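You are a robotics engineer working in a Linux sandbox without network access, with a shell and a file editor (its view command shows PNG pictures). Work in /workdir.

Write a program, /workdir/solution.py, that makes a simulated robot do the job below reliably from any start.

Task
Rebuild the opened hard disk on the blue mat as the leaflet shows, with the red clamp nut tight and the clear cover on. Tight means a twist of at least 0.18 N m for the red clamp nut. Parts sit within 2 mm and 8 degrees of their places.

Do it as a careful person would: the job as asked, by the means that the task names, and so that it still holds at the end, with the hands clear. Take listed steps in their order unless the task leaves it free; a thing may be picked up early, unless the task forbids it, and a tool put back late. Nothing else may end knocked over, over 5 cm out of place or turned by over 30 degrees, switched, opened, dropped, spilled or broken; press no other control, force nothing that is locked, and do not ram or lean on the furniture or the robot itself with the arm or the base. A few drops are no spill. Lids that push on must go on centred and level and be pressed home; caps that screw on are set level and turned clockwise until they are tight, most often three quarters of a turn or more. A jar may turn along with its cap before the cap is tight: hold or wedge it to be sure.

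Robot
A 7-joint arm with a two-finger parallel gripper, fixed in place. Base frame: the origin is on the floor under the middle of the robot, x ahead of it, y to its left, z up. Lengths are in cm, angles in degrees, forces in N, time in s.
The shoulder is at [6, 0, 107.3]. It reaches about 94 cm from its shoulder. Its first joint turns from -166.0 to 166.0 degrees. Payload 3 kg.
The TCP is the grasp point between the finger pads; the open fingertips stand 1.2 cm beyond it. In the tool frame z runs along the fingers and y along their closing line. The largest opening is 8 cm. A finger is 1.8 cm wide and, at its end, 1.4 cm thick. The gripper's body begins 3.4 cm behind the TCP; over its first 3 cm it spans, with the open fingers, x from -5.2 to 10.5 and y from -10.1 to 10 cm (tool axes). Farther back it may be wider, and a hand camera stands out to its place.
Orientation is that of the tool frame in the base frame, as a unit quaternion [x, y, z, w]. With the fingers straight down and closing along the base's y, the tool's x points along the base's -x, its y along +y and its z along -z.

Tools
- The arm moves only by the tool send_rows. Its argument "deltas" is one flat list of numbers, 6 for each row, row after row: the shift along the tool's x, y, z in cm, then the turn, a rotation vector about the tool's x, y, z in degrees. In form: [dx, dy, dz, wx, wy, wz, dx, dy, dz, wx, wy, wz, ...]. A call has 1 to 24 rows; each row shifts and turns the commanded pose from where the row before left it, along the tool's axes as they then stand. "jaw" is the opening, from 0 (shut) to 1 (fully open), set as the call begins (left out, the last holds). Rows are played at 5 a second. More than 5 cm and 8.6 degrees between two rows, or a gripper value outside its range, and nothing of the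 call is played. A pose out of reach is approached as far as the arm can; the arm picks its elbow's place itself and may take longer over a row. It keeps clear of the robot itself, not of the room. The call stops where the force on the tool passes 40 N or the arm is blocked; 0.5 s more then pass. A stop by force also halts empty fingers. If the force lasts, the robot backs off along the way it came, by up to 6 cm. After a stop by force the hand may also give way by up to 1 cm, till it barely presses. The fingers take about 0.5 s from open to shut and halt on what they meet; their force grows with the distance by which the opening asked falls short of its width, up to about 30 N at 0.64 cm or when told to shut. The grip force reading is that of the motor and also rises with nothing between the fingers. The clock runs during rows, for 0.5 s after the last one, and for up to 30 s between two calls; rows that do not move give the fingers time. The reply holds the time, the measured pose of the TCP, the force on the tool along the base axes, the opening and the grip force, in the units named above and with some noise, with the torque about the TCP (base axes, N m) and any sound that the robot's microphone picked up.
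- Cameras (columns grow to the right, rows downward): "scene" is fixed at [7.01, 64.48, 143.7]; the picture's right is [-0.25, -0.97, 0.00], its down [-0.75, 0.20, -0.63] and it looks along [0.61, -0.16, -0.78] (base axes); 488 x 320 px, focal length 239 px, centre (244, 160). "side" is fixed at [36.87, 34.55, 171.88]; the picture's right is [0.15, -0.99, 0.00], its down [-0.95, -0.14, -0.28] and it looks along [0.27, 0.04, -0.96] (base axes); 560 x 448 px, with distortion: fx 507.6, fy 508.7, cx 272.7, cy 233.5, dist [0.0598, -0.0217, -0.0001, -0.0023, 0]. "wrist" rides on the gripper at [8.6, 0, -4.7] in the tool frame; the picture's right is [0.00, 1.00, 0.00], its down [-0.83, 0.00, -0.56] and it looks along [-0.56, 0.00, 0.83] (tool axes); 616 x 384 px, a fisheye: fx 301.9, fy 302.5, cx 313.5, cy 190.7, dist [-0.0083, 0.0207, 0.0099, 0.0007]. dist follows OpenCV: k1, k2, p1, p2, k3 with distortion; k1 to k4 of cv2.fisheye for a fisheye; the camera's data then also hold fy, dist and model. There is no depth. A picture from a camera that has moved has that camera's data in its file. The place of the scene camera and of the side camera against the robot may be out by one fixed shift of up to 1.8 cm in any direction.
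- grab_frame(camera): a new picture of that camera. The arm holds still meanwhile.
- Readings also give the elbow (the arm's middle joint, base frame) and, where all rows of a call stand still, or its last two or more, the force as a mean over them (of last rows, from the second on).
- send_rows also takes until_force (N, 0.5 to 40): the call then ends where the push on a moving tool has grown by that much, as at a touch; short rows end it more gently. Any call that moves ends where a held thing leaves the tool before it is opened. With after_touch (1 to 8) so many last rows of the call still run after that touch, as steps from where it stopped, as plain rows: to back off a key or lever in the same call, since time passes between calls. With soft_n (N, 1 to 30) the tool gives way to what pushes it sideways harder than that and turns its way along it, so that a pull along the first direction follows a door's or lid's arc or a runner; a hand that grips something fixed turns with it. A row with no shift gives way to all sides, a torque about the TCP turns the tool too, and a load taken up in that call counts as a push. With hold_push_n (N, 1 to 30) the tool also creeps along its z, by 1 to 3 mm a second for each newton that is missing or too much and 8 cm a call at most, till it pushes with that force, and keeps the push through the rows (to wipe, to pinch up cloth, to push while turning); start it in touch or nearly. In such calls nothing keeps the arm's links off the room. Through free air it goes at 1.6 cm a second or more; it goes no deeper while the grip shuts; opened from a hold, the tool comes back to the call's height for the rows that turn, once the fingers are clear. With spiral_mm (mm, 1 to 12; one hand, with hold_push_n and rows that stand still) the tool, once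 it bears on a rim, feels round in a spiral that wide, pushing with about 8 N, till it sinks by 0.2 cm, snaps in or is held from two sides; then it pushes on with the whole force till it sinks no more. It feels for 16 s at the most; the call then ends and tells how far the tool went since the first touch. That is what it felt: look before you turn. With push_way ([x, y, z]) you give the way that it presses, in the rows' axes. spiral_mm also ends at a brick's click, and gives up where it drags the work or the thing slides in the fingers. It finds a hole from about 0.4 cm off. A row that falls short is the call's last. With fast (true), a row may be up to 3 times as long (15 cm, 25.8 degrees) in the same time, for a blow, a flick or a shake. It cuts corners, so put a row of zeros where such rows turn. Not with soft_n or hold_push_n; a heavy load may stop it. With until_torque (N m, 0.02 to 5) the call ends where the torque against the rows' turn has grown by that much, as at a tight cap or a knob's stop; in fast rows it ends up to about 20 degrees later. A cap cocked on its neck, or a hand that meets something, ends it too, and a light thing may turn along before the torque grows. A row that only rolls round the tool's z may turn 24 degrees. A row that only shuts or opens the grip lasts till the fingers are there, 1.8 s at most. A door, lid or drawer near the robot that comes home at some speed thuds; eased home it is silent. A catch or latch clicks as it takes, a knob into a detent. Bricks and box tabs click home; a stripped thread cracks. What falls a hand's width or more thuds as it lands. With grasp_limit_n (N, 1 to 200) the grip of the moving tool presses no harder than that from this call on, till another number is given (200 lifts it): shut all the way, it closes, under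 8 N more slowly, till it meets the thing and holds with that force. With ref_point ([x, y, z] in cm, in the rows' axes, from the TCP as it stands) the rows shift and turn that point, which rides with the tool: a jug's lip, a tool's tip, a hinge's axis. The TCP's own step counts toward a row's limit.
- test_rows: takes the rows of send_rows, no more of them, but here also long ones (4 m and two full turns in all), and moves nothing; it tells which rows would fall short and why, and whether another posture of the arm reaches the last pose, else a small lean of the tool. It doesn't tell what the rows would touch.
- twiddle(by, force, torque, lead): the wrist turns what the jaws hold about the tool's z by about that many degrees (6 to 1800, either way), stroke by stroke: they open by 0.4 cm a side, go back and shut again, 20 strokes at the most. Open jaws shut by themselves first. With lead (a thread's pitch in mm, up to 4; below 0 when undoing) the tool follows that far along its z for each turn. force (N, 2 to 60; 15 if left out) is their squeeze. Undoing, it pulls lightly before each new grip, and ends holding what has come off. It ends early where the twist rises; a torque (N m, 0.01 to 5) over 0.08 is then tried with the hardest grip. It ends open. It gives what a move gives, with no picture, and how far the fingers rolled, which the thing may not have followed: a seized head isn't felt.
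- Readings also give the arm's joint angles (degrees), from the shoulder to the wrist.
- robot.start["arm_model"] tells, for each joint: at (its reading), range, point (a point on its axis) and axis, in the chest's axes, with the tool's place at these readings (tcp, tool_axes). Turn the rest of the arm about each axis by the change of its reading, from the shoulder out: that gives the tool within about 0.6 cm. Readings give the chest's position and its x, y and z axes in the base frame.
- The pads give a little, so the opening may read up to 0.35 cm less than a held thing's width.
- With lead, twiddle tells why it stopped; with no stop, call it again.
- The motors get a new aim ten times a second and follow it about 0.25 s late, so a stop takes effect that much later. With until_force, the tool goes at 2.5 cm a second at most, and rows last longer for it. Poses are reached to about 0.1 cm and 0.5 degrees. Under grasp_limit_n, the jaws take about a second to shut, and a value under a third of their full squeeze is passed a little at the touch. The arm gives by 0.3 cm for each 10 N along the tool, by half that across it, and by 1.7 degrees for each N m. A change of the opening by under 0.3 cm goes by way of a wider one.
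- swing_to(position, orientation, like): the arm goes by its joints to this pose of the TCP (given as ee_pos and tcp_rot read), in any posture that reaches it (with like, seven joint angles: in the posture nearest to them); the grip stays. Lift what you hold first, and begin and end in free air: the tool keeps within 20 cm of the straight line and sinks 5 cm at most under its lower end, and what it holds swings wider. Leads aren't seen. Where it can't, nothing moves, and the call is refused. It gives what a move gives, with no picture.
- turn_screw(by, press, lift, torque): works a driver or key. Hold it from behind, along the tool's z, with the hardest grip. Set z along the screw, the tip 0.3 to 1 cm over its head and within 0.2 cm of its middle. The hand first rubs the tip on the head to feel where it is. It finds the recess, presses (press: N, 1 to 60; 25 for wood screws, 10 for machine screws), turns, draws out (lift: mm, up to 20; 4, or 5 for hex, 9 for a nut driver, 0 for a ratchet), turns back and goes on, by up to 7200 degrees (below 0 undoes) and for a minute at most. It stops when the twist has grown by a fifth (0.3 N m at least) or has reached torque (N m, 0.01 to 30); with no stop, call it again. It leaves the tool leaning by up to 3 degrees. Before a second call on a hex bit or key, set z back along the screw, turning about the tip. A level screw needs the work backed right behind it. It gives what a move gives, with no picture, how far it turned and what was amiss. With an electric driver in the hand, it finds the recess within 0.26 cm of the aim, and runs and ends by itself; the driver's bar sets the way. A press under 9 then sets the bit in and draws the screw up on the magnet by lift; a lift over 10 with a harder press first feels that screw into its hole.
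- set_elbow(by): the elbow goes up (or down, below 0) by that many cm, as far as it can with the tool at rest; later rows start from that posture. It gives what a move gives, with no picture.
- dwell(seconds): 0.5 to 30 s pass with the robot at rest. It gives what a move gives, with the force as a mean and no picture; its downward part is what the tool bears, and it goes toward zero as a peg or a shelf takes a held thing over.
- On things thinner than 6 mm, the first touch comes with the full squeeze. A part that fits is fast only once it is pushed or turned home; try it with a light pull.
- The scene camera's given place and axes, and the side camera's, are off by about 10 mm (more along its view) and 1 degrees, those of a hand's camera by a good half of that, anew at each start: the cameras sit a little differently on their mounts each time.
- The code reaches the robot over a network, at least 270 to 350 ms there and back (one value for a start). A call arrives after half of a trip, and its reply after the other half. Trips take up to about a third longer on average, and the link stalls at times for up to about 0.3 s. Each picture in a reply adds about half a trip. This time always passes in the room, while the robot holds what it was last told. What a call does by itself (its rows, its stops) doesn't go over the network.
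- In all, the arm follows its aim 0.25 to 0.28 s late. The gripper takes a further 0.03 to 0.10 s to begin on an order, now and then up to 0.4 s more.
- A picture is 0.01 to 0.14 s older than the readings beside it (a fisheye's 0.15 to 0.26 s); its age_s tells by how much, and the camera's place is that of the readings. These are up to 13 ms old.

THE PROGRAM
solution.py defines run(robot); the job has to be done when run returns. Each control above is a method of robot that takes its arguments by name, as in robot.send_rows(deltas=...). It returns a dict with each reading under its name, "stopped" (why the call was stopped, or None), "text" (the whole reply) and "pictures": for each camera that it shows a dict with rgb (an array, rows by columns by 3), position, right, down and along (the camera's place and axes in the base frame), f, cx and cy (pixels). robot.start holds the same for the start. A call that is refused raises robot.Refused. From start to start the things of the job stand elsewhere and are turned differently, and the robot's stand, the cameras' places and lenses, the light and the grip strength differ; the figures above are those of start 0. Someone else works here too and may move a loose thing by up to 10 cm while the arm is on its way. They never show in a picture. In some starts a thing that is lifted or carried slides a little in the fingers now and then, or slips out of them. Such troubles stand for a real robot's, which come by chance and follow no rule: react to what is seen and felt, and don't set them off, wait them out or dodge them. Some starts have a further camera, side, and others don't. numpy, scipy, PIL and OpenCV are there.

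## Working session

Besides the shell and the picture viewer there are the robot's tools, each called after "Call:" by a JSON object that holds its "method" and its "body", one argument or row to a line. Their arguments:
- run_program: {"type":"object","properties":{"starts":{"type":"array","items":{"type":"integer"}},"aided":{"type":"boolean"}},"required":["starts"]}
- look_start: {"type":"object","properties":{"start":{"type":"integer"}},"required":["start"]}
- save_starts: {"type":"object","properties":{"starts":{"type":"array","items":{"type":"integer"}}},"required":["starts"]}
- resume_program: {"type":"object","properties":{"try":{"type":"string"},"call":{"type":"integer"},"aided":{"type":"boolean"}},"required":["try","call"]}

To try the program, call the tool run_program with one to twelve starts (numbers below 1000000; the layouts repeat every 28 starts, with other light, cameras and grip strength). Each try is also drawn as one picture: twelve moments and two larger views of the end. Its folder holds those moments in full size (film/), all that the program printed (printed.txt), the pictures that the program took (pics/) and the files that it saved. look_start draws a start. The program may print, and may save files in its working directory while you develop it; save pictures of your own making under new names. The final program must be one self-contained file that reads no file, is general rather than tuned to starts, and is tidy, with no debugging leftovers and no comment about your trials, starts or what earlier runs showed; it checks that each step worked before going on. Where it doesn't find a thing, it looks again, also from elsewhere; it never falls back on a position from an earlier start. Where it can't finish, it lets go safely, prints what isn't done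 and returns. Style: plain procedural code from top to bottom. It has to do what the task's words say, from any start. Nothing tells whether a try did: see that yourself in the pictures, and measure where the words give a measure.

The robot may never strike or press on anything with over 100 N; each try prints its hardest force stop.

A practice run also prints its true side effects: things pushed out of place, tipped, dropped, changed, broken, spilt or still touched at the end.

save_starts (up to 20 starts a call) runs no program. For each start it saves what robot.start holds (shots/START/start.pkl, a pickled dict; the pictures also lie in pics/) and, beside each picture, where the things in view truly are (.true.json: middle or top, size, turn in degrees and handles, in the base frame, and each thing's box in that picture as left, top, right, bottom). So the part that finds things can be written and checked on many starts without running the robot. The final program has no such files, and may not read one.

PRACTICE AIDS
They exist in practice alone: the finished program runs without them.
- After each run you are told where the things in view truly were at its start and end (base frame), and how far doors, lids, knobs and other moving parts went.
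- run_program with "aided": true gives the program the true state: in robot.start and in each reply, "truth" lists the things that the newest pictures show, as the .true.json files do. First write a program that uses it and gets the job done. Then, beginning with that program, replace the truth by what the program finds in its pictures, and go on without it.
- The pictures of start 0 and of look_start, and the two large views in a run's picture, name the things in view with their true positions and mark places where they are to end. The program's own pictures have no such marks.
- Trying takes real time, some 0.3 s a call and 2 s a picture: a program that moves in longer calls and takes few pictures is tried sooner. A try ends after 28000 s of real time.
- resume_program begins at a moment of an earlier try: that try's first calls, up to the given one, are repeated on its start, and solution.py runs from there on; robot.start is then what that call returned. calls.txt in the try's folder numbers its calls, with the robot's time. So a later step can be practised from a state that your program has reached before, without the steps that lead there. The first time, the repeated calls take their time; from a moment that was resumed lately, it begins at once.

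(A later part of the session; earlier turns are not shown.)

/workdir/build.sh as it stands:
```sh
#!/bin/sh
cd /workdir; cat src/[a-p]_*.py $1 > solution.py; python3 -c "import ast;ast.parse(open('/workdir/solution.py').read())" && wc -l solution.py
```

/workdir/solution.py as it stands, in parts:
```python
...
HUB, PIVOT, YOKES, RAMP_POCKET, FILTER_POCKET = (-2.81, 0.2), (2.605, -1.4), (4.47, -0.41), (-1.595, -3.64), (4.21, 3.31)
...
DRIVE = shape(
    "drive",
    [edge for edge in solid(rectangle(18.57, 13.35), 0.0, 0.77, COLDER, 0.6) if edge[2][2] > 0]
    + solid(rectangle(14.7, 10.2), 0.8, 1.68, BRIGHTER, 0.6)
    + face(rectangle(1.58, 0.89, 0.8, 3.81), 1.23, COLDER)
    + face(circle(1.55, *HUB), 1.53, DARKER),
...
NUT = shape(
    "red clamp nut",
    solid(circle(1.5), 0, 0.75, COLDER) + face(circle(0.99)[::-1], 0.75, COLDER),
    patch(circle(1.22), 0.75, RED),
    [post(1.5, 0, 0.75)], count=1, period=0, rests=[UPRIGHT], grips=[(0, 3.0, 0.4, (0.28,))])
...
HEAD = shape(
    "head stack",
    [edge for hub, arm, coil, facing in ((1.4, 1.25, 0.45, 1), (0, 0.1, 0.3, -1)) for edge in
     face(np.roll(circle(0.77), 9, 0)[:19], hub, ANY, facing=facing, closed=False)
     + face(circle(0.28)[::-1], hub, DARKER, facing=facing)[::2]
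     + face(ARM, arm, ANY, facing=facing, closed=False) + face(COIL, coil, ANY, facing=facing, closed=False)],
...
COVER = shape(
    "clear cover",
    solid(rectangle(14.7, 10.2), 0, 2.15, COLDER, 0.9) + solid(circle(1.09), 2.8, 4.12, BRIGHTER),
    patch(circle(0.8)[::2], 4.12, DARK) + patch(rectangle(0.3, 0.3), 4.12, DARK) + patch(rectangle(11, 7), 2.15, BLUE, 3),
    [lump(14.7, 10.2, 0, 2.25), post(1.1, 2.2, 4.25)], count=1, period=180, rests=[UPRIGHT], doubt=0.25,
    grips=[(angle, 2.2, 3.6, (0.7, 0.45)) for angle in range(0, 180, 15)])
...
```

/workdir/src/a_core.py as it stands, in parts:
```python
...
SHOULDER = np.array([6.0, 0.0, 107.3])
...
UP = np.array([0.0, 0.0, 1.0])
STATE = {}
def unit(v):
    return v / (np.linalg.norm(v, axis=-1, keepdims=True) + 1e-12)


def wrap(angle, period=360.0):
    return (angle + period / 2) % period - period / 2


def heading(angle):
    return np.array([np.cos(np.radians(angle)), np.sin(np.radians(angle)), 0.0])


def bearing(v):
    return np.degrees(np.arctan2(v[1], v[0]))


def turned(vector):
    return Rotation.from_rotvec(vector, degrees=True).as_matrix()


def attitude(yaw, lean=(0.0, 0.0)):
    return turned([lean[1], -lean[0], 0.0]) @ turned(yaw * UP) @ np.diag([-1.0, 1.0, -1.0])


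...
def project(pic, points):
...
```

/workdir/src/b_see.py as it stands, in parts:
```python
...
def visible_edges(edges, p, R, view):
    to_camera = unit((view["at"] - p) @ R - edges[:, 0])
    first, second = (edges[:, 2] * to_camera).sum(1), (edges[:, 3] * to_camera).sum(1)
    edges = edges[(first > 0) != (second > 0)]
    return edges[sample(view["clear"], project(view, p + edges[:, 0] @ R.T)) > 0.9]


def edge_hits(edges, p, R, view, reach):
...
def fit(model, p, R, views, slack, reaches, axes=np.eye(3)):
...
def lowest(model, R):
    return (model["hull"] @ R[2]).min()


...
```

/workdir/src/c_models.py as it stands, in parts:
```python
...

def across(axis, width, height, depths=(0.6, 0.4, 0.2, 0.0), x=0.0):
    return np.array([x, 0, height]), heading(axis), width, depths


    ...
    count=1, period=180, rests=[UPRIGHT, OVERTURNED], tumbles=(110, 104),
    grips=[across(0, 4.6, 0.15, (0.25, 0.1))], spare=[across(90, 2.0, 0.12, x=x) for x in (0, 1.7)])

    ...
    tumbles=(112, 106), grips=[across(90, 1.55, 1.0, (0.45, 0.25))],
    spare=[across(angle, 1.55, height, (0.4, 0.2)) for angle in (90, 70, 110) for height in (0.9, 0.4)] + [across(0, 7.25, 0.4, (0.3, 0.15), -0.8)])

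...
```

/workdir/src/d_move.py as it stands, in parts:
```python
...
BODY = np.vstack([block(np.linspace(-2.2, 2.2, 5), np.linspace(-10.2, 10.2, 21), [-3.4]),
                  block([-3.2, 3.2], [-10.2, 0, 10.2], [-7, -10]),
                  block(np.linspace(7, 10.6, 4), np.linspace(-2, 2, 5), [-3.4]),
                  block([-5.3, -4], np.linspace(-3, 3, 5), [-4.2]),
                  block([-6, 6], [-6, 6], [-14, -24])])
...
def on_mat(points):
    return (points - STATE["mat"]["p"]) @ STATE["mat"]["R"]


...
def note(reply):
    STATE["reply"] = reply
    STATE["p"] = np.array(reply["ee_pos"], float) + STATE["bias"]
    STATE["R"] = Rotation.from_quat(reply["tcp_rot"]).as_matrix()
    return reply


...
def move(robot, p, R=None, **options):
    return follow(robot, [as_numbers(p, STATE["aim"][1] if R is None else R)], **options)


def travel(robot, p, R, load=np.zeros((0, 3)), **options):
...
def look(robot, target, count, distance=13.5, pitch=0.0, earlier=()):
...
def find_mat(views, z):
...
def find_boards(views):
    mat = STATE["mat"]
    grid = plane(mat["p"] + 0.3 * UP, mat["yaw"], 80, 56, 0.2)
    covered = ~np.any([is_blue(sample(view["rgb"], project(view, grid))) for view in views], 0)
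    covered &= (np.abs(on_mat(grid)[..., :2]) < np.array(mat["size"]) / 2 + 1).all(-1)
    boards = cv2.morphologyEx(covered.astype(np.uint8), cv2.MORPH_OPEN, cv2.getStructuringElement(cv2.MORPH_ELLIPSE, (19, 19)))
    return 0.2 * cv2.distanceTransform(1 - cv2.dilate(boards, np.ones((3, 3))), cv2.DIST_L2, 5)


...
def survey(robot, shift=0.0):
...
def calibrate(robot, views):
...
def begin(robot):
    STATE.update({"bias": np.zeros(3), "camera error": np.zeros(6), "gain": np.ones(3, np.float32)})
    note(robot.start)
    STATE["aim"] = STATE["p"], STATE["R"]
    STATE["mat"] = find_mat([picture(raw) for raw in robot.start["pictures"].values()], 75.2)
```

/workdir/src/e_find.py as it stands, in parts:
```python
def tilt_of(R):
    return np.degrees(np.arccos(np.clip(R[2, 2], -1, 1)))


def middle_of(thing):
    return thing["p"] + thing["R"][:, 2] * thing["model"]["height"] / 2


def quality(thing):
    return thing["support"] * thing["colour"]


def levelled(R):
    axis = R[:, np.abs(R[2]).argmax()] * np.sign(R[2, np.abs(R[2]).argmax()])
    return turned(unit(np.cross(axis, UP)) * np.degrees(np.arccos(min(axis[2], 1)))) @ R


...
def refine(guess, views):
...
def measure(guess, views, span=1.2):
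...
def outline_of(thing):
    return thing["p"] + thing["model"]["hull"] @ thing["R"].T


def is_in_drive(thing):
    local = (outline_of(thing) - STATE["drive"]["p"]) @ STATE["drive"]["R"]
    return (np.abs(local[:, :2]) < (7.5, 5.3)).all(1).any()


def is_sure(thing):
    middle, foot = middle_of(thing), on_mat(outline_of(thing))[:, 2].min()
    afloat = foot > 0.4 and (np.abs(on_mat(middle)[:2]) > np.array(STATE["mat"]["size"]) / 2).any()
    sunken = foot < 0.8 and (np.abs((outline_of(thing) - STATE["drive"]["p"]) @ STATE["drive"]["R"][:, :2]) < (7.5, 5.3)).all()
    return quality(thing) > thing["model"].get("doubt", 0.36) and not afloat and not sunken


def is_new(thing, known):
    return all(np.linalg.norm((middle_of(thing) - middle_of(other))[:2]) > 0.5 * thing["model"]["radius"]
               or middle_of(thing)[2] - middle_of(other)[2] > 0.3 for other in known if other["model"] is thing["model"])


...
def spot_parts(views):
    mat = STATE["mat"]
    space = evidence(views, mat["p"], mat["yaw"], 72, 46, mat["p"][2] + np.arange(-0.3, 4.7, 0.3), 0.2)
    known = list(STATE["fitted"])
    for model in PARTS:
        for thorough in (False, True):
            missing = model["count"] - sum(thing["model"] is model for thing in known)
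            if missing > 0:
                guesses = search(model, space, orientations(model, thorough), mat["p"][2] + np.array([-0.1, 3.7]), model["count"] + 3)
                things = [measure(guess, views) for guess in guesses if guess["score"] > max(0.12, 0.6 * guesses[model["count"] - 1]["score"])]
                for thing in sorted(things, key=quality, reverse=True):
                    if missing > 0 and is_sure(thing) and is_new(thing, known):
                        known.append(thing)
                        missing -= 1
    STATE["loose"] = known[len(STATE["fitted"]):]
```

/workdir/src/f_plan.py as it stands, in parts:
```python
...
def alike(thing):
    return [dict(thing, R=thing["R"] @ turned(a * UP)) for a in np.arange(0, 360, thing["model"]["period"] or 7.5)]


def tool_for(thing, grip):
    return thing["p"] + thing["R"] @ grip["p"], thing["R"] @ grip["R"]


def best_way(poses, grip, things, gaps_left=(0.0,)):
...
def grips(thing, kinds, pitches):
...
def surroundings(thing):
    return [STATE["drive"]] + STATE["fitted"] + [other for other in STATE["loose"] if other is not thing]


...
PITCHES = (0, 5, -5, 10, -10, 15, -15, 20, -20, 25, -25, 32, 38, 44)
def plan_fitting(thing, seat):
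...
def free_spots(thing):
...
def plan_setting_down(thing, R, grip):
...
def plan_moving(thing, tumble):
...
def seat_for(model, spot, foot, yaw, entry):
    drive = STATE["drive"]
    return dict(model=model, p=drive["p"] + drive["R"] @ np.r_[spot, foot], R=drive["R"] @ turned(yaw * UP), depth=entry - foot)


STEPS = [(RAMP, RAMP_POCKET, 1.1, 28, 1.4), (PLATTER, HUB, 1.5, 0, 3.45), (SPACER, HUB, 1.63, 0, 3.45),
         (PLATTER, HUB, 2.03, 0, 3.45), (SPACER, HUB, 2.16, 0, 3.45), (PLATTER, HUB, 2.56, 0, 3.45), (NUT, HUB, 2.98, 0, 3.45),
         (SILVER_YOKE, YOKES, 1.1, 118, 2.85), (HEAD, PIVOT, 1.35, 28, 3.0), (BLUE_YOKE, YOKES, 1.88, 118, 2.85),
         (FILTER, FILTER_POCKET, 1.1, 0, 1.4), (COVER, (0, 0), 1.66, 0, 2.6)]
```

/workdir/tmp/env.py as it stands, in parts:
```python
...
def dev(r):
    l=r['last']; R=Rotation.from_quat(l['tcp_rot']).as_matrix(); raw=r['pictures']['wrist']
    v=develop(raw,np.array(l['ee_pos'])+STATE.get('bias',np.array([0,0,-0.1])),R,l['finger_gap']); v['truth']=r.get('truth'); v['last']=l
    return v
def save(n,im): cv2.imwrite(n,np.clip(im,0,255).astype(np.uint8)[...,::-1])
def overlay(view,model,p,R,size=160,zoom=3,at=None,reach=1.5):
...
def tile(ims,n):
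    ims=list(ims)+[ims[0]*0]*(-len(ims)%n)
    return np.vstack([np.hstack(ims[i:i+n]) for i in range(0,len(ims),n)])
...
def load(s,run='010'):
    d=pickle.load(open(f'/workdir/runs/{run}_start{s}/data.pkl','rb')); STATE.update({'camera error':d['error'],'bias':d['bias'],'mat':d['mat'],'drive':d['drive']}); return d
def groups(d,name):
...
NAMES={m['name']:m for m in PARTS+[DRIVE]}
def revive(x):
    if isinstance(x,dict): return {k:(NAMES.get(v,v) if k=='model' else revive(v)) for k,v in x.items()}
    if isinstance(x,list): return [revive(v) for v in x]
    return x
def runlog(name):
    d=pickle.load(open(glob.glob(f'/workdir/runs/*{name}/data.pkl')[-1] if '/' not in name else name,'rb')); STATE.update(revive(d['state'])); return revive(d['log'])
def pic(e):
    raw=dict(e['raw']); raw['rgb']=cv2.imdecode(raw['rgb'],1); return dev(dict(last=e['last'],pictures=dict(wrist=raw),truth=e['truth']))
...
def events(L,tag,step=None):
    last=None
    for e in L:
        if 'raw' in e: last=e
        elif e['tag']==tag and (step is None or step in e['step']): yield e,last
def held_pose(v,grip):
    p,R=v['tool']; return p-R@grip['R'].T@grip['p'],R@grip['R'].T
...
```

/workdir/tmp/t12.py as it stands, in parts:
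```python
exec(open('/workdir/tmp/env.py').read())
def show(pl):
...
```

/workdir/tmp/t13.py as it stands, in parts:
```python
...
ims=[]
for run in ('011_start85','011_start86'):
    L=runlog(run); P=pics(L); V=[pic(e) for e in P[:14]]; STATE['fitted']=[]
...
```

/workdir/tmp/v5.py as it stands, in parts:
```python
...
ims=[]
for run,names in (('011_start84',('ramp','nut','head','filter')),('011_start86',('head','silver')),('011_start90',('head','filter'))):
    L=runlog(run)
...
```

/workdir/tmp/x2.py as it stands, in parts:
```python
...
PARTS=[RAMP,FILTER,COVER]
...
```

View /workdir/start0/pics/000_side.png

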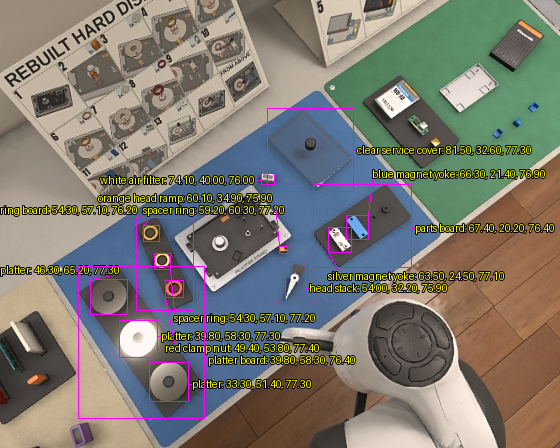

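```bash
cd /workdir; python3 - <<'E'
import re
s=open('src/d_move.py').read()
s=s.replace('''    boards = cv2.morphologyEx(covered.astype(np.uint8), cv2.MORPH_OPEN, cv2.getStructuringElement(cv2.MORPH_ELLIPSE, (19, 19)))
''','''    boards = covered.astype(np.uint8)
    for operation, size in ((cv2.MORPH_OPEN, 5), (cv2.MORPH_CLOSE, 13), (cv2.MORPH_OPEN, 19)):
        boards = cv2.morphologyEx(boards, operation, cv2.getStructuringElement(cv2.MORPH_ELLIPSE, (size, size)))
''')
open('src/d_move.py','w').write(s)
E
cat > tmp/t15.py <<'E'
exec(open('/workdir/tmp/env.py').read())
def imprint(model,p,R,view):
    edges=visible_edges(model['edges'],p,R,view)
    uv,across,weight,offset=edge_hits(edges,p,R,view,2.5)
    points=p+edges[:,0]@R.T
    side=unit(np.cross(edges[:,1],(view['at']-points)@R))
    rate=((project(view,points+0.01*side@R.T)-project(view,points))*across).sum(1)/0.01
    edges=edges.copy(); edges[:,0]+=side*(((uv-project(view,points))*across).sum(1)/rate)[:,None]
    return dict(model,edges=edges[(weight>0.4)&(offset<2)])
rng=np.random.default_rng(0)
for run in ('011_start84','011_start85','011_start86','011_start90'):
    L=runlog(run); G=list(events(L,'gripped')); C=list(events(L,'carried'))
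    for (g,pg),(c,pc) in zip(G,C):
        model=NAMES[g['step']]; grip=g['items'][1]; A,B=pic(pg),pic(pc)
        p,R=held_pose(A,grip); m=imprint(model,p,R,A)
        p,R=held_pose(B,grip); T=B['tool'][1]
        slack=[0.3,0.02,0.3,0.5,6,2 if model in (HEAD,COVER) else 0.3] if False else [0.3,0.02,0.3,0.5,6,0.5]
        f=fit(m,p,R,[B],slack,(4,2.5,1.5),T)
        still=fit(m,p,R,[B],[1e-4]*6,(1.5,),T)
        errs=[]
        for k in range(4):
            d=np.r_[rng.normal(0,0.2),0,rng.normal(0,0.2)]; r=rng.normal(0,3)
            h=fit(m,p+T@d,turned(r*T[:,1])@R,[B],slack,(12,8,4,2.5,1.5),T); errs.append(np.linalg.norm((h['p']-p)[:2]))
        print(run[-2:],model['name'][:8].ljust(8),len(m['edges']),'still %.2f fit %.2f'%(still['support'],f['support']),f['change'][[0,2,4]],np.array(errs))
E
python3 tmp/t15.py
```

```text
84 orange r 26 still 0.81 fit 0.85 [ 0.02 -0.02  0.15] [0.03 0.03 0.04 0.34]
84 platter  54 still 0.57 fit 0.77 [ 0.01 -0.03  0.16] [0.01 0.   0.   0.09]
84 spacer r 28 still 0.67 fit 0.87 [-0.02  0.01 -0.16] [0.03 0.05 0.07 0.03]
84 platter  53 still 0.36 fit 0.69 [ 0.07 -0.1   0.22] [0.07 0.09 0.08 0.06]
84 spacer r 37 still 0.88 fit 0.89 [ 0.02 -0.01 -0.05] [0.05 0.   0.   0.05]
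84 platter  58 still 0.73 fit 0.85 [0.01 0.01 0.2 ] [0.25 0.01 0.01 0.3 ]
84 red clam 42 still 0.60 fit 0.79 [-0.02  0.03 -0.08] [0.04 0.05 0.05 0.04]
84 silver y 57 still 0.86 fit 0.88 [-0.04  0.02 -0.8 ] [0.05 0.01 0.05 0.04]
84 head sta 54 still 0.53 fit 0.79 [ 0.   -0.02  0.07] [0.02 0.03 0.02 0.19]
84 blue yok 46 still 0.86 fit 0.94 [ 0.08 -0.02  0.26] [0.09 0.08 0.11 0.09]
84 white fi 12 still 0.34 fit 0.44 [ 0.05 -0.08 -0.02] [0.28 0.1  0.15 0.07]
84 clear co 35 still 0.39 fit 0.46 [ 0.01 -0.    0.89] [0.01 0.03 0.03 0.01]
85 platter  48 still 0.54 fit 0.60 [ 0.06  0.01 -0.05] [0.03 0.08 0.03 0.03]
85 spacer r 18 still 0.62 fit 0.65 [ 0.1  -0.05  0.57] [0.11 0.2  0.1  0.07]
85 platter  43 still 0.56 fit 0.79 [ 0.03 -0.05  0.36] [0.04 0.03 0.03 0.06]
85 spacer r 5 still 0.38 fit 0.50 [0.1  0.   0.71] [0.12 0.09 0.14 0.18]
85 platter  51 still 0.44 fit 0.69 [0.   0.04 0.24] [0.08 0.11 0.05 0.11]
85 red clam 24 still 0.73 fit 0.77 [-0.05  0.03  0.42] [0.01 0.11 0.14 0.01]
85 silver y 36 still 0.71 fit 0.80 [-0.01 -0.01 -0.22] [0.01 0.28 0.04 0.49]
85 head sta 65 still 0.45 fit 0.78 [-0.06 -0.01 -0.49] [0.06 0.09 0.08 0.17]
85 blue yok 37 still 0.75 fit 0.90 [0.03 0.01 0.59] [0.21 0.03 0.09 0.15]
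85 clear co 37 still 0.05 fit 0.31 [0.05 0.03 0.23] [0.22 0.17 0.15 0.09]
86 platter  32 still 0.54 fit 0.63 [ 0.17 -0.14  1.45] [0.18 0.21 0.89 0.22]
86 spacer r 36 still 0.81 fit 0.86 [-0.04  0.02  0.31] [0.03 0.01 0.06 0.02]
86 platter  51 still 0.75 fit 0.82 [ 0.03 -0.04  0.11] [0.02 0.01 0.01 0.03]
86 spacer r 40 still 0.84 fit 0.85 [0.   0.01 0.35] [0.04 0.08 0.01 0.  ]
86 platter  37 still 0.56 fit 0.67 [ 0.11 -0.08  1.17] [0.14 0.07 0.07 0.11]
86 red clam 40 still 0.61 fit 0.78 [-0.05  0.01  0.26] [0.02 0.06 0.01 0.06]
86 silver y 40 still 0.48 fit 0.85 [-0.02 -0.01 -0.44] [0.09 0.24 0.18 0.06]
86 head sta 55 still 0.58 fit 0.77 [ 0.01  0.02 -0.09] [0.04 0.1  0.13 0.03]
86 blue yok 47 still 0.46 fit 0.88 [-0.    0.05  1.86] [0.05 0.02 0.06 0.06]
86 white fi 47 still 0.62 fit 0.72 [ 0.06 -0.01  0.58] [0.05 0.04 0.04 0.04]
86 clear co 41 still 0.34 fit 0.32 [-0.05  0.01 -0.13] [0.07 0.06 0.03 0.07]
90 orange r 27 still 0.30 fit 0.88 [ 0.16 -0.14  0.3 ] [0.2  0.17 0.08 0.19]
90 platter  48 still 0.21 fit 0.66 [0.06 0.02 0.14] [0.07 0.09 0.07 0.06]
90 spacer r 9 still 0.55 fit 0.69 [ 0.02 -0.04  0.66] [0.16 0.15 0.04 0.2 ]
90 platter  45 still 0.67 fit 0.82 [ 0.   -0.02 -0.11] [0.02 0.04 0.02 0.03]
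90 spacer r 36 still 0.70 fit 0.78 [-0.03  0.02  0.6 ] [0.02 0.07 0.02 0.05]
90 platter  39 still 0.29 fit 0.57 [-0.02  0.07  0.67] [0.1  0.03 0.1  0.04]
90 red clam 17 still 0.64 fit 0.71 [ 0.08 -0.03  0.64] [0.01 0.01 0.01 0.23]
90 silver y 44 still 0.36 fit 0.89 [ 0.02  0.02 -0.25] [0.02 0.03 0.02 0.03]
90 head sta 44 still 0.39 fit 0.79 [-0.    0.04 -0.07] [0.13 0.02 0.03 0.15]
90 blue yok 46 still 0.82 fit 0.92 [ 0.05 -0.01  0.61] [0.09 0.05 0.02 0.  ]
90 white fi 41 still 0.73 fit 0.70 [ 0.07 -0.04  1.18] [0.56 0.3  0.29 0.28]
90 clear co 40 still 0.29 fit 0.32 [-0.02 -0.01  0.14] [0.3  0.02 0.03 0.02]
```

```bash
cd /workdir; python3 - <<'E'
s=open('src/e_find.py').read()
s=s.replace('''    known = list(STATE["fitted"])
    for model in PARTS:''','''    known = STATE["fitted"] + [thing for thing in (refine(old, views) for old in STATE["loose"]) if is_sure(thing)]
    for model in PARTS:''')
open('src/e_find.py','w').write(s)
s=open('src/d_move.py').read()
s=s.replace('''    STATE.update({"bias": np.zeros(3), "camera error": np.zeros(6), "gain": np.ones(3, np.float32)})
''','''    STATE.update({"bias": np.zeros(3), "camera error": np.zeros(6), "gain": np.ones(3, np.float32),
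                  "loose": [], "fitted": [], "failed": []})
''')
open('src/d_move.py','w').write(s)
E
cat > src/g_do.py <<'E'


def settle(robot, p, R, tolerance):
    for _ in range(4):
        shift, turn = p - STATE["p"], Rotation.from_matrix(R @ STATE["R"].T).as_rotvec(degrees=True)
        if np.linalg.norm(shift * (1, 1, 0.6)) < tolerance and np.linalg.norm(turn) < 0.7:
            break
        if not move(robot, STATE["aim"][0] + shift * (0.5, 0.5, 0.8), turned(0.5 * turn) @ STATE["aim"][1], until_force=8):
            break


def set_jaw(robot, opening):
    return note(robot.send_rows(deltas=[0.0] * 6 * (2 if opening else 4), jaw=opening / 8, grasp_limit_n=20))["finger_gap"]


def rise(robot, height, step=0.5, **options):
    return move(robot, STATE["aim"][0] + height * UP, step=step, **options)


def is_holding(grip):
    return -0.4 < STATE["reply"]["finger_gap"] - grip["width"] < 0.25


def held_pose(grip):
    R = STATE["R"] @ grip["R"].T
    return STATE["p"] - R @ grip["p"], R


def replace(old, new):
    STATE["loose"] = [thing for thing in STATE["loose"] if thing is not old] + [new]


def imprint(model, p, R, view):
    edges = visible_edges(model["edges"], p, R, view)
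    uv, across, weight, offset = edge_hits(edges, p, R, view, 2.5)
    points = p + edges[:, 0] @ R.T
    side = unit(np.cross(edges[:, 1], (view["at"] - points) @ R))
    rate = ((project(view, points + 0.01 * side @ R.T) - project(view, points)) * across).sum(1) / 0.01
    edges[:, 0] += side * (((uv - project(view, points)) * across).sum(1) / rate)[:, None]
    return dict(model, edges=edges[(weight > 0.4) & (offset < 2)])


def slid_grip(grip, view):
    p, R = held_pose(grip)
    tool, slack = STATE["R"], [0.2, 0.02, 0.2, 0.5, 5, 0.5]
    still = fit(grip["imprint"], p, R, [view], [0.03, 0.02, 0.03, 0.3, 0.5, 0.3], (2.5, 1.5), tool)
    slid = max((fit(grip["imprint"], p + z * tool[:, 2], R, [view], slack, (7, 4, 2.5, 1.5), tool) for z in (0, 0.25, -0.25, 0.5)),
               key=lambda seen: seen["support"])
    log("carried", f"still {still['support']:.2f} slid {slid['support']:.2f} n {len(grip['imprint']['edges'])}", (slid["p"] - p) @ tool, Rotation.from_matrix(slid["R"] @ R.T).as_rotvec(degrees=True) @ tool, true_grip(grip))
    if slid["support"] < still["support"] + 0.2:
        return grip
    return dict(grip, p=slid["R"].T @ (STATE["p"] - slid["p"]), R=slid["R"].T @ tool)


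def take(robot, thing, plan):
    model, grip, way = thing["model"], plan["grip"], plan["pick"]
    pose = way["pose"]
    p, R = tool_for(pose, grip)
    if not travel(robot, np.r_[p[:2], max(outline_of(thing)[:, 2].max() + 2.4, p[2] + 1.5)], R, jaw=way["opening"] / 8):
        STATE["failed"].append((p, R))
        return None
    seen = fit(model, pose["p"], pose["R"], [snap(robot)], [0.1, 0.1, 0.001, 0.001, 0.001, 1], (2.5, 1.5))
    log("hover", seen, pose)
    if quality(seen) < 0.3 * quality(thing):
        STATE["failed"].append((p, R))
        return None
    if move(robot, p + 0.25 * UP, R, step=0.5, until_force=6):
        settle(robot, p, R, 0.08)
        grip = dict(grip, p=grip["p"] + grip["R"] @ ((STATE["p"] - p) @ R * (1, 0, 1)))
        set_jaw(robot, 0)
        if is_holding(grip):
            grip["imprint"] = imprint(model, *held_pose(grip), snap(robot))
            log("gripped", true_grip(grip))
            if rise(robot, 1.2, 0.3, until_force=12) and is_holding(grip):
                return grip
        log("missed")
        set_jaw(robot, way["opening"])
    STATE["failed"].append((p, R))
    rise(robot, 2)
    return None


def lower(robot, p, R, depth):
    if move(robot, p + (depth + 0.3) * UP, R, step=0.3, until_force=8):
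        settle(robot, p + (depth + 0.3) * UP, R, 0.05)
    for force, shift in ((8, 0), (12, 0), (8, 0.12), (8, -0.12), (8, 0.24), (8, -0.24)):
        if force > 8 or shift:
            rise(robot, 0.25)
            settle(robot, np.r_[p[:2], STATE["p"][2]] + shift * R[:, 0] * (1, 1, 0), R, 0.04)
        rise(robot, p[2] - STATE["p"][2], 0.12, until_force=force)
        log("lowered", STATE["p"] - p)
        if not STATE["reply"]["stopped"] or STATE["p"][2] < p[2] + max(depth - 0.7, 0.15):
            return True
        if "force" not in STATE["reply"]["stopped"]:
            break
    return False


def put(robot, way, grip):
    pose = way["pose"]
    model, depth = pose["model"], max(pose["depth"] - way["left"], 0)
    p, R = tool_for(pose, grip)
    travel(robot, p + (way["left"] + depth + 1.3) * UP, R, (model["hull"] - grip["p"]) @ grip["R"])
    if not is_holding(grip):
        log("lost")
        return False
    grip = slid_grip(grip, snap(robot))
    p, R = tool_for(pose, grip)
    arrived = lower(robot, p + way["left"] * UP, R, depth)
    if arrived and model is COVER:
        rise(robot, -0.8, 0.1, until_force=11)
    set_jaw(robot, way["opening"])
    away = UP if tilt_of(-R) < 45 else unit(0.3 * UP - R[:, 2])
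    move(robot, STATE["aim"][0] + (depth + 1.5 if away is UP else 6) * away, step=0.5)
    return True


def carry(robot, thing, plan):
    log("plan", show_plan(plan))
    grip = take(robot, thing, plan)
    if grip and put(robot, plan["place"], grip):
        replace(thing, dict(plan["place"]["pose"], handled=True))
    elif grip:
        replace(thing, dict(thing, p=np.r_[STATE["p"][:2], STATE["mat"]["p"][2] + 0.5], handled=True))


def sits_at(thing, seat):
    model, shift = seat["model"], thing["p"] - seat["p"]
    turn = seat["R"].T @ thing["R"]
    return (np.linalg.norm(shift[:2]) < 0.17 and abs(shift[2]) < (0.36 if model is NUT else 0.17) and tilt_of(turn) < 4
            and (not model["period"] or abs(wrap(bearing(turn[:, 0]), model["period"])) < 6)
            and thing["support"] > 0.35 and thing["colour"] > 0.4)


def choose(model):
    things = [thing for thing in STATE["loose"] if thing["model"] is model]
    return min(things, key=lambda thing: (not thing.get("handled"), not is_in_drive(thing), np.linalg.norm(thing["p"] - SHOULDER)), default=None)


def locate(robot, guess, seat):
    model, views = seat["model"], []
    for shift in (0, 3, -3, None):
        if guess:
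            distance = 17 if model is COVER else 13.5
            views = look(robot, middle_of(guess), 2, distance)
            if np.linalg.norm(guess["p"] - seat["p"]) < 0.1:
                thing = refine(guess, views)
                log("seated", thing, guess)
                if sits_at(thing, seat):
                    replace(guess, thing)
                    return thing
            views += look(robot, middle_of(guess), 1, distance, earlier=views)
            thing = measure(guess, views)
            log("inspected", thing, guess)
            STATE["loose"] = [other for other in STATE["loose"] if other is not guess]
            if is_sure(thing) and is_new(thing, STATE["fitted"] + STATE["loose"]):
                STATE["loose"].append(dict(thing, handled=guess.get("handled")))
                return STATE["loose"][-1]
        if shift is not None:
            spot_parts(survey(robot, shift) + views)
            log("searched", len(STATE["loose"]) + len(STATE["fitted"]))
            guess = choose(model)
    return None


def clear_drive(robot, seat):
    for _ in range(6):
        strays = [thing for thing in STATE["loose"] if thing["model"] is not seat["model"] and is_in_drive(thing)]
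        if not strays:
            return True
        thing = locate(robot, strays[0], dict(seat, model=strays[0]["model"]))
        if thing and is_in_drive(thing):
            plan = plan_moving(thing, False)
            if not plan:
                break
            carry(robot, thing, plan)
            locate(robot, STATE["loose"][-1], dict(seat, model=thing["model"]))
    return False


def tighten(robot, nut):
    p = np.r_[(STATE["drive"]["p"] + STATE["drive"]["R"] @ np.r_[HUB, 0])[:2], nut["p"][2] + 1.2]
    R = attitude(bearing(p - SHOULDER) + 45)
    travel(robot, p + 2.5 * UP, R, jaw=4 / 8)
    if not move(robot, p + 0.2 * UP, R, step=0.5, until_force=6):
        rise(robot, 2)
        return False
    settle(robot, p, R, 0.05)
    for _ in range(3):
        reply = note(robot.twiddle(by=900, force=25, torque=0.3, lead=2))
        STATE["aim"] = STATE["p"], STATE["R"]
        log("twiddle", STATE["p"] - p)
        if "stopped:" in reply["text"]:
            break
    rise(robot, 2)
    return "rose to the torque" in reply["text"]


def fit_part(robot, seat):
    model, tight = seat["model"], False
    for _ in range(12):
        if not clear_drive(robot, seat):
            return False
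        thing = locate(robot, choose(model), seat)
        if thing is None:
            return False
        if sits_at(thing, seat):
            if model is not NUT or (tight and thing["p"][2] < seat["p"][2] - 0.17):
                STATE["loose"] = [other for other in STATE["loose"] if other is not thing]
                STATE["fitted"].append(dict(seat, p=np.r_[seat["p"][:2], thing["p"][2]]) if model is NUT else seat)
                return True
            tight = tighten(robot, thing)
            replace(thing, dict(seat, handled=True))
            continue
        plan = plan_fitting(thing, seat) or (tilt_of(thing["R"]) > 45 and plan_moving(thing, True)) or plan_moving(thing, False)
        if not plan:
            log("no plan")
            return False
        carry(robot, thing, plan)
    return False


def run(robot):
    begin(robot)
    views = survey(robot)
    STATE["drive"], views = calibrate(robot, views)
    STATE["mat"] = find_mat(views[:6], STATE["drive"]["p"][2])
    STATE["boards"] = find_boards(views)
    spot_parts(views)
    log("found", len(STATE["loose"]))
    for number, step in enumerate(STEPS):
        STATE["step"] = step[0]["name"]
        if not fit_part(robot, seat_for(*step)):
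            print("Not done:", ", ".join(model["name"] for model, *_ in STEPS[number:]))
            break
    rise(robot, 10, 4)
E
cat > src/x_debug.py <<'E'

import pickle, time
DEBUG = dict(log=[], t0=time.time(), lines=[], robot=None, last={})
TRUTH = {"orange ramp": "orange head ramp", "silver yoke": "silver magnet yoke", "blue yoke": "blue magnet yoke", "white filter": "white air filter", "clear cover": "clear service cover"}
def plain(x):
    if isinstance(x, dict): return {k: (v["name"] if k == "model" and isinstance(v, dict) else plain(v)) for k, v in x.items() if k not in ("views", "view", "reference", "imprint")}
    if isinstance(x, (list, tuple)): return [plain(v) for v in x]
    return x
def fmt(a, n=2): return "[" + " ".join(f"{x:.{n}f}" for x in np.ravel(a)) + "]"
def true_grip(grip):
    DEBUG["log"].append(dict(tag="grip", items=[plain(grip)], step=STATE.get("step"), model=grip["imprint"]["name"]))
    model = grip["imprint"]; p, R = held_pose(grip); c = p + R @ [-0.88 * (model["name"] == "head stack"), 0, model["height"] / 2]
    ts = [t for t in DEBUG["last"].get("truth") or [] if t["name"] == TRUTH.get(model["name"], model["name"])]
    if not ts: return ""
    t = min(ts, key=lambda t: np.linalg.norm(np.array(t["centre"]) - c))
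    return "TRUE " + fmt((np.array(t["centre"]) - c) @ STATE["R"]) + f" tilt {t['tilt'] - tilt_of(R):.0f}"
def show_plan(pl):
    DEBUG["log"].append(dict(tag="planned", items=[plain(pl)], step=STATE.get("step")))
    g = pl['grip']; p, R = tool_for(pl['pick']['pose'], g); p2, R2 = tool_for(pl['place']['pose'], g)
    return '%s %s %.1f(%.1f %.1f %.1f) w%.1f L%.2f lean %d/%d tilt %d' % (pl['place']['pose']['model']['name'][:5], 'fit' if pl['place']['pose']['depth'] else 'MOVE', pl['cost'], g['cost'], pl['pick']['cost'], pl['place']['cost'], g['width'], pl['place']['left'], tilt_of(-R), tilt_of(-R2), tilt_of(pl['place']['pose']['R']))
def log(tag, *items):
    r = STATE["reply"]; text = ""
    if len(items) == 2 and isinstance(items[0], dict):
        a, b = items
        text = f"q {a['support']:.2f}*{a['colour']:.2f} "
        text += "d " + fmt((a["p"] - b["p"]) @ STATE["drive"]["R"]) + " r " + fmt(Rotation.from_matrix(b["R"].T @ a["R"]).as_rotvec(degrees=True), 0)
    elif items: text = " ".join(fmt(i) if isinstance(i, np.ndarray) else str(plain(i)) for i in items)
    extra = [l for l in r["text"].split("\n") if l.split(":")[0] not in ("clock", "ee_pos", "tcp_rot", "force", "mean force", "ft_torque", "finger_gap", "grip_force", "joint angles", "elbow", "chest position", "chest axes", "joints allow a turn about the tool's z of", "truth") and not l.startswith("stopped in")]
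    line = f"{r['clock']:.0f} #{DEBUG.get('calls')} p{sum('raw' in e for e in DEBUG['log'])-1} {str(STATE.get('step'))[:8]}: {tag} {text}" + (f" gap {r['finger_gap']} F {fmt(r.get('mean force') or r['force'], 1)} " if tag in ("gripped", "missed", "lowered", "lost", "carried") else " ") + " ".join(x[:160] for x in extra)
    DEBUG["lines"].append(line); DEBUG["log"].append(dict(tag=tag, items=plain(items), step=STATE.get("step"), loose=plain(STATE["loose"]) if tag in ("found", "searched", "plan", "no plan") else None, fitted=plain(STATE["fitted"]) if tag in ("plan", "no plan", "searched") else None))
    open("log.txt", "a").write(line + "\n")
_snap = snap
def snap(robot):
    view = _snap(robot); r = DEBUG["last"]; raw = dict(r["pictures"]["wrist"]); raw["rgb"] = cv2.imencode(".png", raw["rgb"])[1]
    DEBUG["log"].append(dict(raw=raw, truth=r.get("truth"), last={k: v for k, v in STATE["reply"].items() if k not in ("pictures", "truth")}, step=STATE.get("step")))
    return view
class Spy:
    def __init__(self, robot): self.robot = robot; self.start = robot.start; self.Refused = robot.Refused; DEBUG["calls"] = 0
    def __getattr__(self, name):
        def call(**k):
            r = getattr(self.robot, name)(**k); DEBUG["last"] = r; DEBUG["calls"] += 1
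            sound = [l for l in r.get("text", "").split("\n") if l.startswith("sound") or "heard" in l]
            if (r.get("stopped") and name != "twiddle") or sound: open("log.txt", "a").write(f"   #{DEBUG['calls']} {name} {str(r['stopped']).split(';')[0][:120].replace('the force on the tool changed by as much as was asked', 'FORCE')} at {r['ee_pos']} F {r['force']} gap {r['finger_gap']} {sound or ''}\n")
            return r
        return call
_run = run
def run(robot):
    try: _run(Spy(robot))
    finally:
        pickle.dump(dict(log=DEBUG["log"], state=plain({k: v for k, v in STATE.items() if k != "reply"})), open("data.pkl", "wb"))
        print("real", round(time.time() - DEBUG["t0"]), "clock", STATE["reply"]["clock"])
E
./build.sh src/x_debug.py; python3 tmp/t12.py 69 79; grep -n "twiddle" -A1 runs/011_start84/calls.txt | head
```

```text
1143 solution.py
13 3s oran 1.9(1.0 0.3 0.6) w1.0 L0.00 lean 0/0 tilt 0 | head NONE | move 0.7(0.3 0.4 0.0) w7.2 L0.00 lean 0/0 tilt 180 | tumble NONE | whit 5.1(2.0 0.2 2.8) w2.6 L0.45 lean 0/0 tilt 0 | clea 0.6(0.2 0.2 0.1) w2.2 L0.00 lean 0/0 tilt 0
23 4s oran 2.3(0.0 0.1 2.2) w1.0 L0.30 lean 0/0 tilt 0 | head NONE | move NONE | whit 5.0(2.0 0.2 2.8) w2.6 L0.45 lean 0/0 tilt 0 | clea 4.2(3.9 0.1 0.2) w2.2 L0.00 lean 19/19 tilt 0
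218:218 480.1 s twiddle
219:219 507.4 s twiddle
220-220 509.2 s send_rows
```

```bash
cd /workdir; cat > tmp/t16.py <<'E'
exec(open('/workdir/tmp/env.py').read())
ims=[]
for s in (79,69,59,70):
    d=load(s); mat=d['mat']; mat['p']=mat['p']-0.08*UP; STATE['fitted']=[]; STATE['failed']=[]; STATE['drive']=dict(d['drive'],model=DRIVE,p=d['drive']['p']-0.08*UP)
    V=[dev(r) for r in d['log'][:14]]; STATE['boards']=find_boards(V)
    STATE['loose']=revive(pickle.load(open(f'tmp/loose{s}.pkl','rb')))
    t=[t for t in STATE['loose'] if t['model'] is HEAD][0]
    D=STATE['drive']; print(s%28,'local',(t['p']-D['p'])@D['R'],'tilt',tilt_of(t['R']),'yaw',bearing((D['R'].T@t['R'])[:,0]),'dist',np.linalg.norm((t['p']-SHOULDER)[:2]),is_in_drive(t))
    tr,W=groups(d,'head')[0]
    for v in W[:2]: ims.append(overlay(v,HEAD,t['p'],t['R'],size=240,zoom=1)) if 0 else ims.append(cv2.resize(overlay(v,None,t['p'],t['R'],size=260,zoom=1),(360,360)))
    pl=plan_moving(t,False); print('move',pl and (pl['cost'],pl['grip']['width'],pl['grip']['p']))
save('tmp/a.png',tile(ims,4))
E
python3 tmp/t16.py
```

```text
23 local [ 1.48 -1.99  1.27] tilt 15.970419722765847 yaw 162.9080726906939 dist 71.30793329462166 True
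move None
13 local [11.19  3.11  1.39] tilt 179.99998823154246 yaw 96.0756114883797 dist 71.38381687774464 False
move (np.float64(0.7292247149991606), 7.25, array([-0.8,  0. , -0.5]))
3 local [8.55 3.33 1.57] tilt 4.182619578303747e-06 yaw 23.390604895872315 dist 69.89944741561129 True
move (np.float64(0.5632535231209734), 1.55, array([0. , 0. , 1.7]))
14 local [-0.35  6.6   0.88] tilt 22.100816626859586 yaw 104.89348908029348 dist 78.35814003129964 True
move (np.float64(5.43021936732898), 1.55, array([-0.32,  0.12,  1.63]))
```

View /workdir/tmp/a.png

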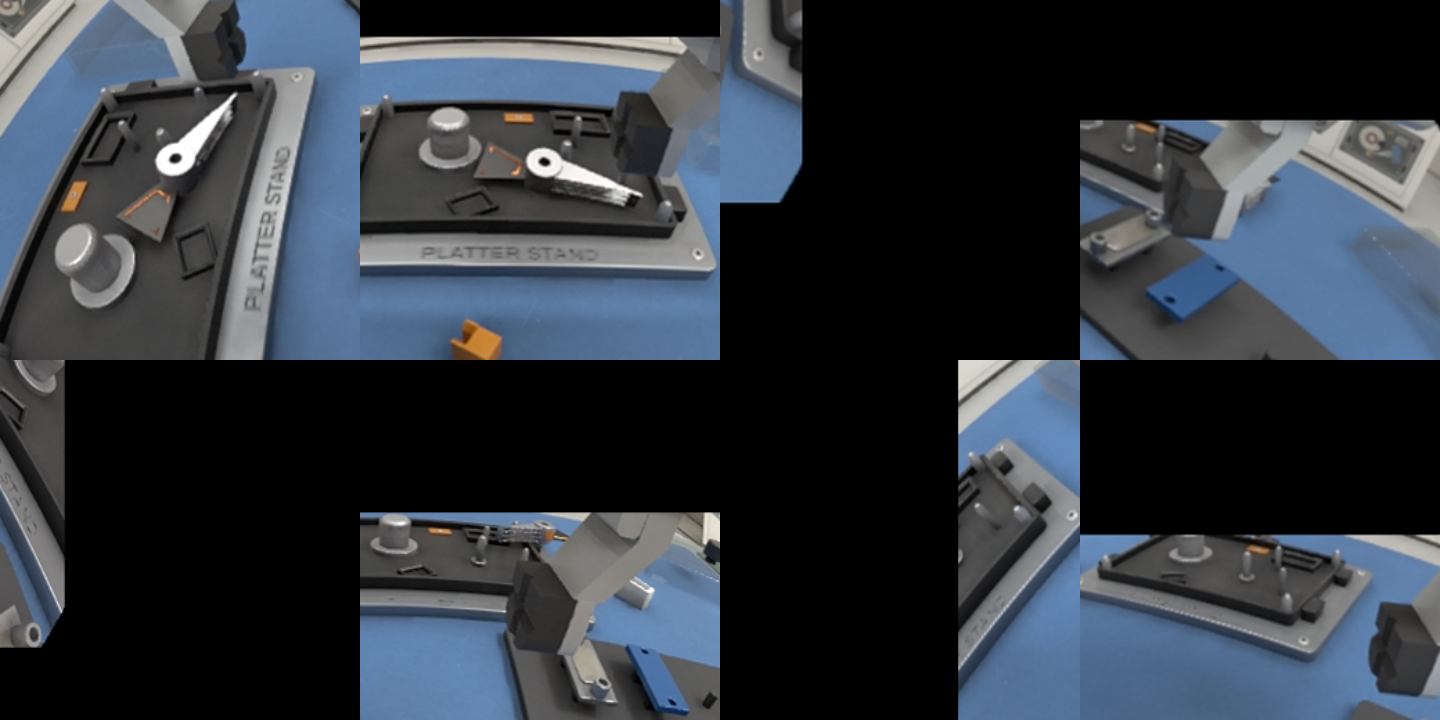

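```bash
cd /workdir; python3 - <<'E'
s=open('src/c_models.py').read()
s=s.replace('''def across(axis, width, height, depths=(0.6, 0.4, 0.2, 0.0), x=0.0):
    return np.array([x, 0, height]), heading(axis), width, depths
''','''def across(axis, width, height, depths=(0.6, 0.4, 0.2, 0.0), aside=0.0, along=0.0):
    return height * UP + aside * heading(axis - 90) + along * heading(axis), heading(axis), width, depths
''')
s=s.replace("x=x) for x in (0, 1.7)]","aside=x) for x in (0, 1.7)]")
s=s.replace('''    spare=[across(angle, 1.55, height, (0.4, 0.2)) for angle in (90, 70, 110) for height in (0.9, 0.4)] + [across(0, 7.25, 0.4, (0.3, 0.15), -0.8)])''',
'''    spare=[across(angle, 1.55, height, (0.4, 0.2), x) for x in (0, 0.5, -0.5) for angle in (90, 72, 108) for height in (0.9, 0.4)]
    + [across(0, 7.25, 0.4, (0.3, 0.15), along=-0.8)])''')
open('src/c_models.py','w').write(s)
E
cat > tmp/t16.py <<'E'
exec(open('/workdir/tmp/env.py').read())
for s in (79,69):
    d=load(s); mat=d['mat']; mat['p']=mat['p']-0.08*UP; STATE['fitted']=[]; STATE['failed']=[]; STATE['drive']=dict(d['drive'],model=DRIVE,p=d['drive']['p']-0.08*UP)
    V=[dev(r) for r in d['log'][:14]]; STATE['boards']=find_boards(V)
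    STATE['loose']=revive(pickle.load(open(f'tmp/loose{s}.pkl','rb')))
    t=[t for t in STATE['loose'] if t['model'] is HEAD][0]
    t0=time.time();pl=plan_moving(t,False); print('move',pl and (pl['cost'],pl['grip']['width'],pl['grip']['p']),time.time()-t0)
print(on_mat(t['p']),bearing(t['R'][:,0]),bearing(t['p']-SHOULDER),[on_mat(x) for x in free_spots(t)],[np.linalg.norm((x-SHOULDER)[:2]) for x in free_spots(t)])
model=HEAD; rest=levelled(t['R'])
for grip in grips(t,model['grips']+model['spare'][:2],PITCHES):
    for angle in np.outer((1,-1),model['tumbles']).ravel():
        R=turned(angle*rest@grip['R'][:,1])@rest
        drop=lowest(model,R)+0.4-((grip['p']+BODY@grip['R'].T)@R[2]).min()
        if drop<1 and R[2,2]>rest[2,2]+.29 and grip['cost']%1<2:
            pick=best_way(alike(t),grip,surroundings(t)); place=plan_setting_down(t,R,grip)
            print(round(grip['cost'],1),grip['p'],'zx',grip['R'][:,2],angle,'drop %.1f'%drop,'tip z %.2f'%R[2,0],'lean %d'%tilt_of(-R@grip['R']),'cam up %.1f'%(R@grip['R'])[2,0],pick['cost'],place['cost'])
E
python3 tmp/t16.py | head -60
```

```text
move (np.float64(2.1187806039230788), 1.55, array([0.48, 0.15, 1.9 ])) 0.8787002563476562
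move (np.float64(1.3292247149991607), 7.25, array([-0.8,  0. , -0.5])) 0.3688008785247803
[10.18  6.9   1.39] 51.069300400515594 29.986115379601262 [array([-14.35,  -8.62,   0.  ]), array([-11.35, -13.62,   0.  ]), array([-16.35, -13.62,   0.  ])] [np.float64(53.76693367523423), np.float64(48.52184295253502), np.float64(49.08956610936089)]
3.3 [0.26 0.   0.3 ] zx [-0.34 -0.    0.94] 106 drop 0.8 tip z 0.96 lean 86 cam up 1.0 inf 6.442464794066061
3.4 [0.27 0.   0.15] zx [-0.34 -0.    0.94] 106 drop 0.9 tip z 0.96 lean 86 cam up 1.0 inf 6.442453461090306
3.4 [ 0.27  0.   -0.35] zx [-0.34 -0.    0.94] 106 drop 1.0 tip z 0.96 lean 86 cam up 1.0 inf 6.759484584761883
4.2 [0.32 0.   0.32] zx [-0.42 -0.    0.91] 106 drop 0.3 tip z 0.96 lean 81 cam up 1.0 inf 3.1422470117984993
4.2 [0.34 0.   0.17] zx [-0.42 -0.    0.91] 106 drop 0.4 tip z 0.96 lean 81 cam up 1.0 inf 3.142234407163095
4.3 [ 0.34  0.   -0.33] zx [-0.42 -0.    0.91] 106 drop 0.5 tip z 0.96 lean 81 cam up 1.0 inf 4.642192692834038
4.3 [0.32 0.   0.11] zx [-0.34 -0.    0.94] 106 drop 0.8 tip z 0.96 lean 86 cam up 1.0 inf 6.4424493077317155
4.4 [ 0.34  0.   -0.04] zx [-0.34 -0.    0.94] 106 drop 0.8 tip z 0.96 lean 86 cam up 1.0 inf 6.442437975138759
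4.4 [ 0.34  0.   -0.54] zx [-0.34 -0.    0.94] 106 drop 1.0 tip z 0.96 lean 86 cam up 1.0 inf 6.4424006801775535
5.2 [0.4  0.   0.14] zx [-0.42 -0.    0.91] 106 drop 0.3 tip z 0.96 lean 81 cam up 1.0 inf 2.827793479817184
5.2 [ 0.42  0.   -0.01] zx [-0.42 -0.    0.91] 106 drop 0.3 tip z 0.96 lean 81 cam up 1.0 inf 3.14221727715708
5.3 [ 0.42  0.   -0.51] zx [-0.42 -0.    0.91] 106 drop 0.5 tip z 0.96 lean 81 cam up 1.0 inf 3.9167563566898163
```

```bash
cd /workdir; cat > tmp/t16.py <<'E'
exec(open('/workdir/tmp/env.py').read())
for s in (69,):
    d=load(s); mat=d['mat']; mat['p']=mat['p']-0.08*UP; STATE['fitted']=[]; STATE['failed']=[]; STATE['drive']=dict(d['drive'],model=DRIVE,p=d['drive']['p']-0.08*UP)
    V=[dev(r) for r in d['log'][:14]]; STATE['boards']=find_boards(V)
    STATE['loose']=revive(pickle.load(open(f'tmp/loose{s}.pkl','rb')))
    t=[t for t in STATE['loose'] if t['model'] is HEAD][0]
    pl=plan_moving(t,False); t2=pl['place']['pose']; replace(t,t2); print(on_mat(t2['p']),bearing(t2['R'][:,0])-bearing(t2['p']-SHOULDER))
    for a in range(0,360,45):
        t3=dict(t2,R=turned(a*UP)@t2['R']); replace(STATE['loose'][-1],t3); t0=time.time(); pl=plan_moving(t3,True)
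        print(a,pl and (round(pl['cost'],1),round(pl['pick']['cost'],1),round(pl['place']['cost'],1),pl['place']['left'],tilt_of(pl['place']['pose']['R'])),'%.1fs'%(time.time()-t0))
E
python3 tmp/t16.py | head -60
```

```text
[-14.46  -8.76   1.4 ] -225.51933363830221
0 (np.float64(-23.1), np.float64(0.3), np.float64(1.4), 0.15, np.float64(73.99999999005206)) 0.7s
45 (np.float64(-24.0), np.float64(0.2), np.float64(0.5), 0.0, np.float64(73.99999998833381)) 0.6s
90 (np.float64(-24.0), np.float64(0.2), np.float64(0.5), 0.0, np.float64(73.99999998833381)) 0.6s
135 (np.float64(-21.1), np.float64(0.7), np.float64(4.6), 0.7, np.float64(73.99999998833384)) 0.7s
180 None 0.5s
225 None 0.5s
270 None 0.4s
315 None 0.5s
```

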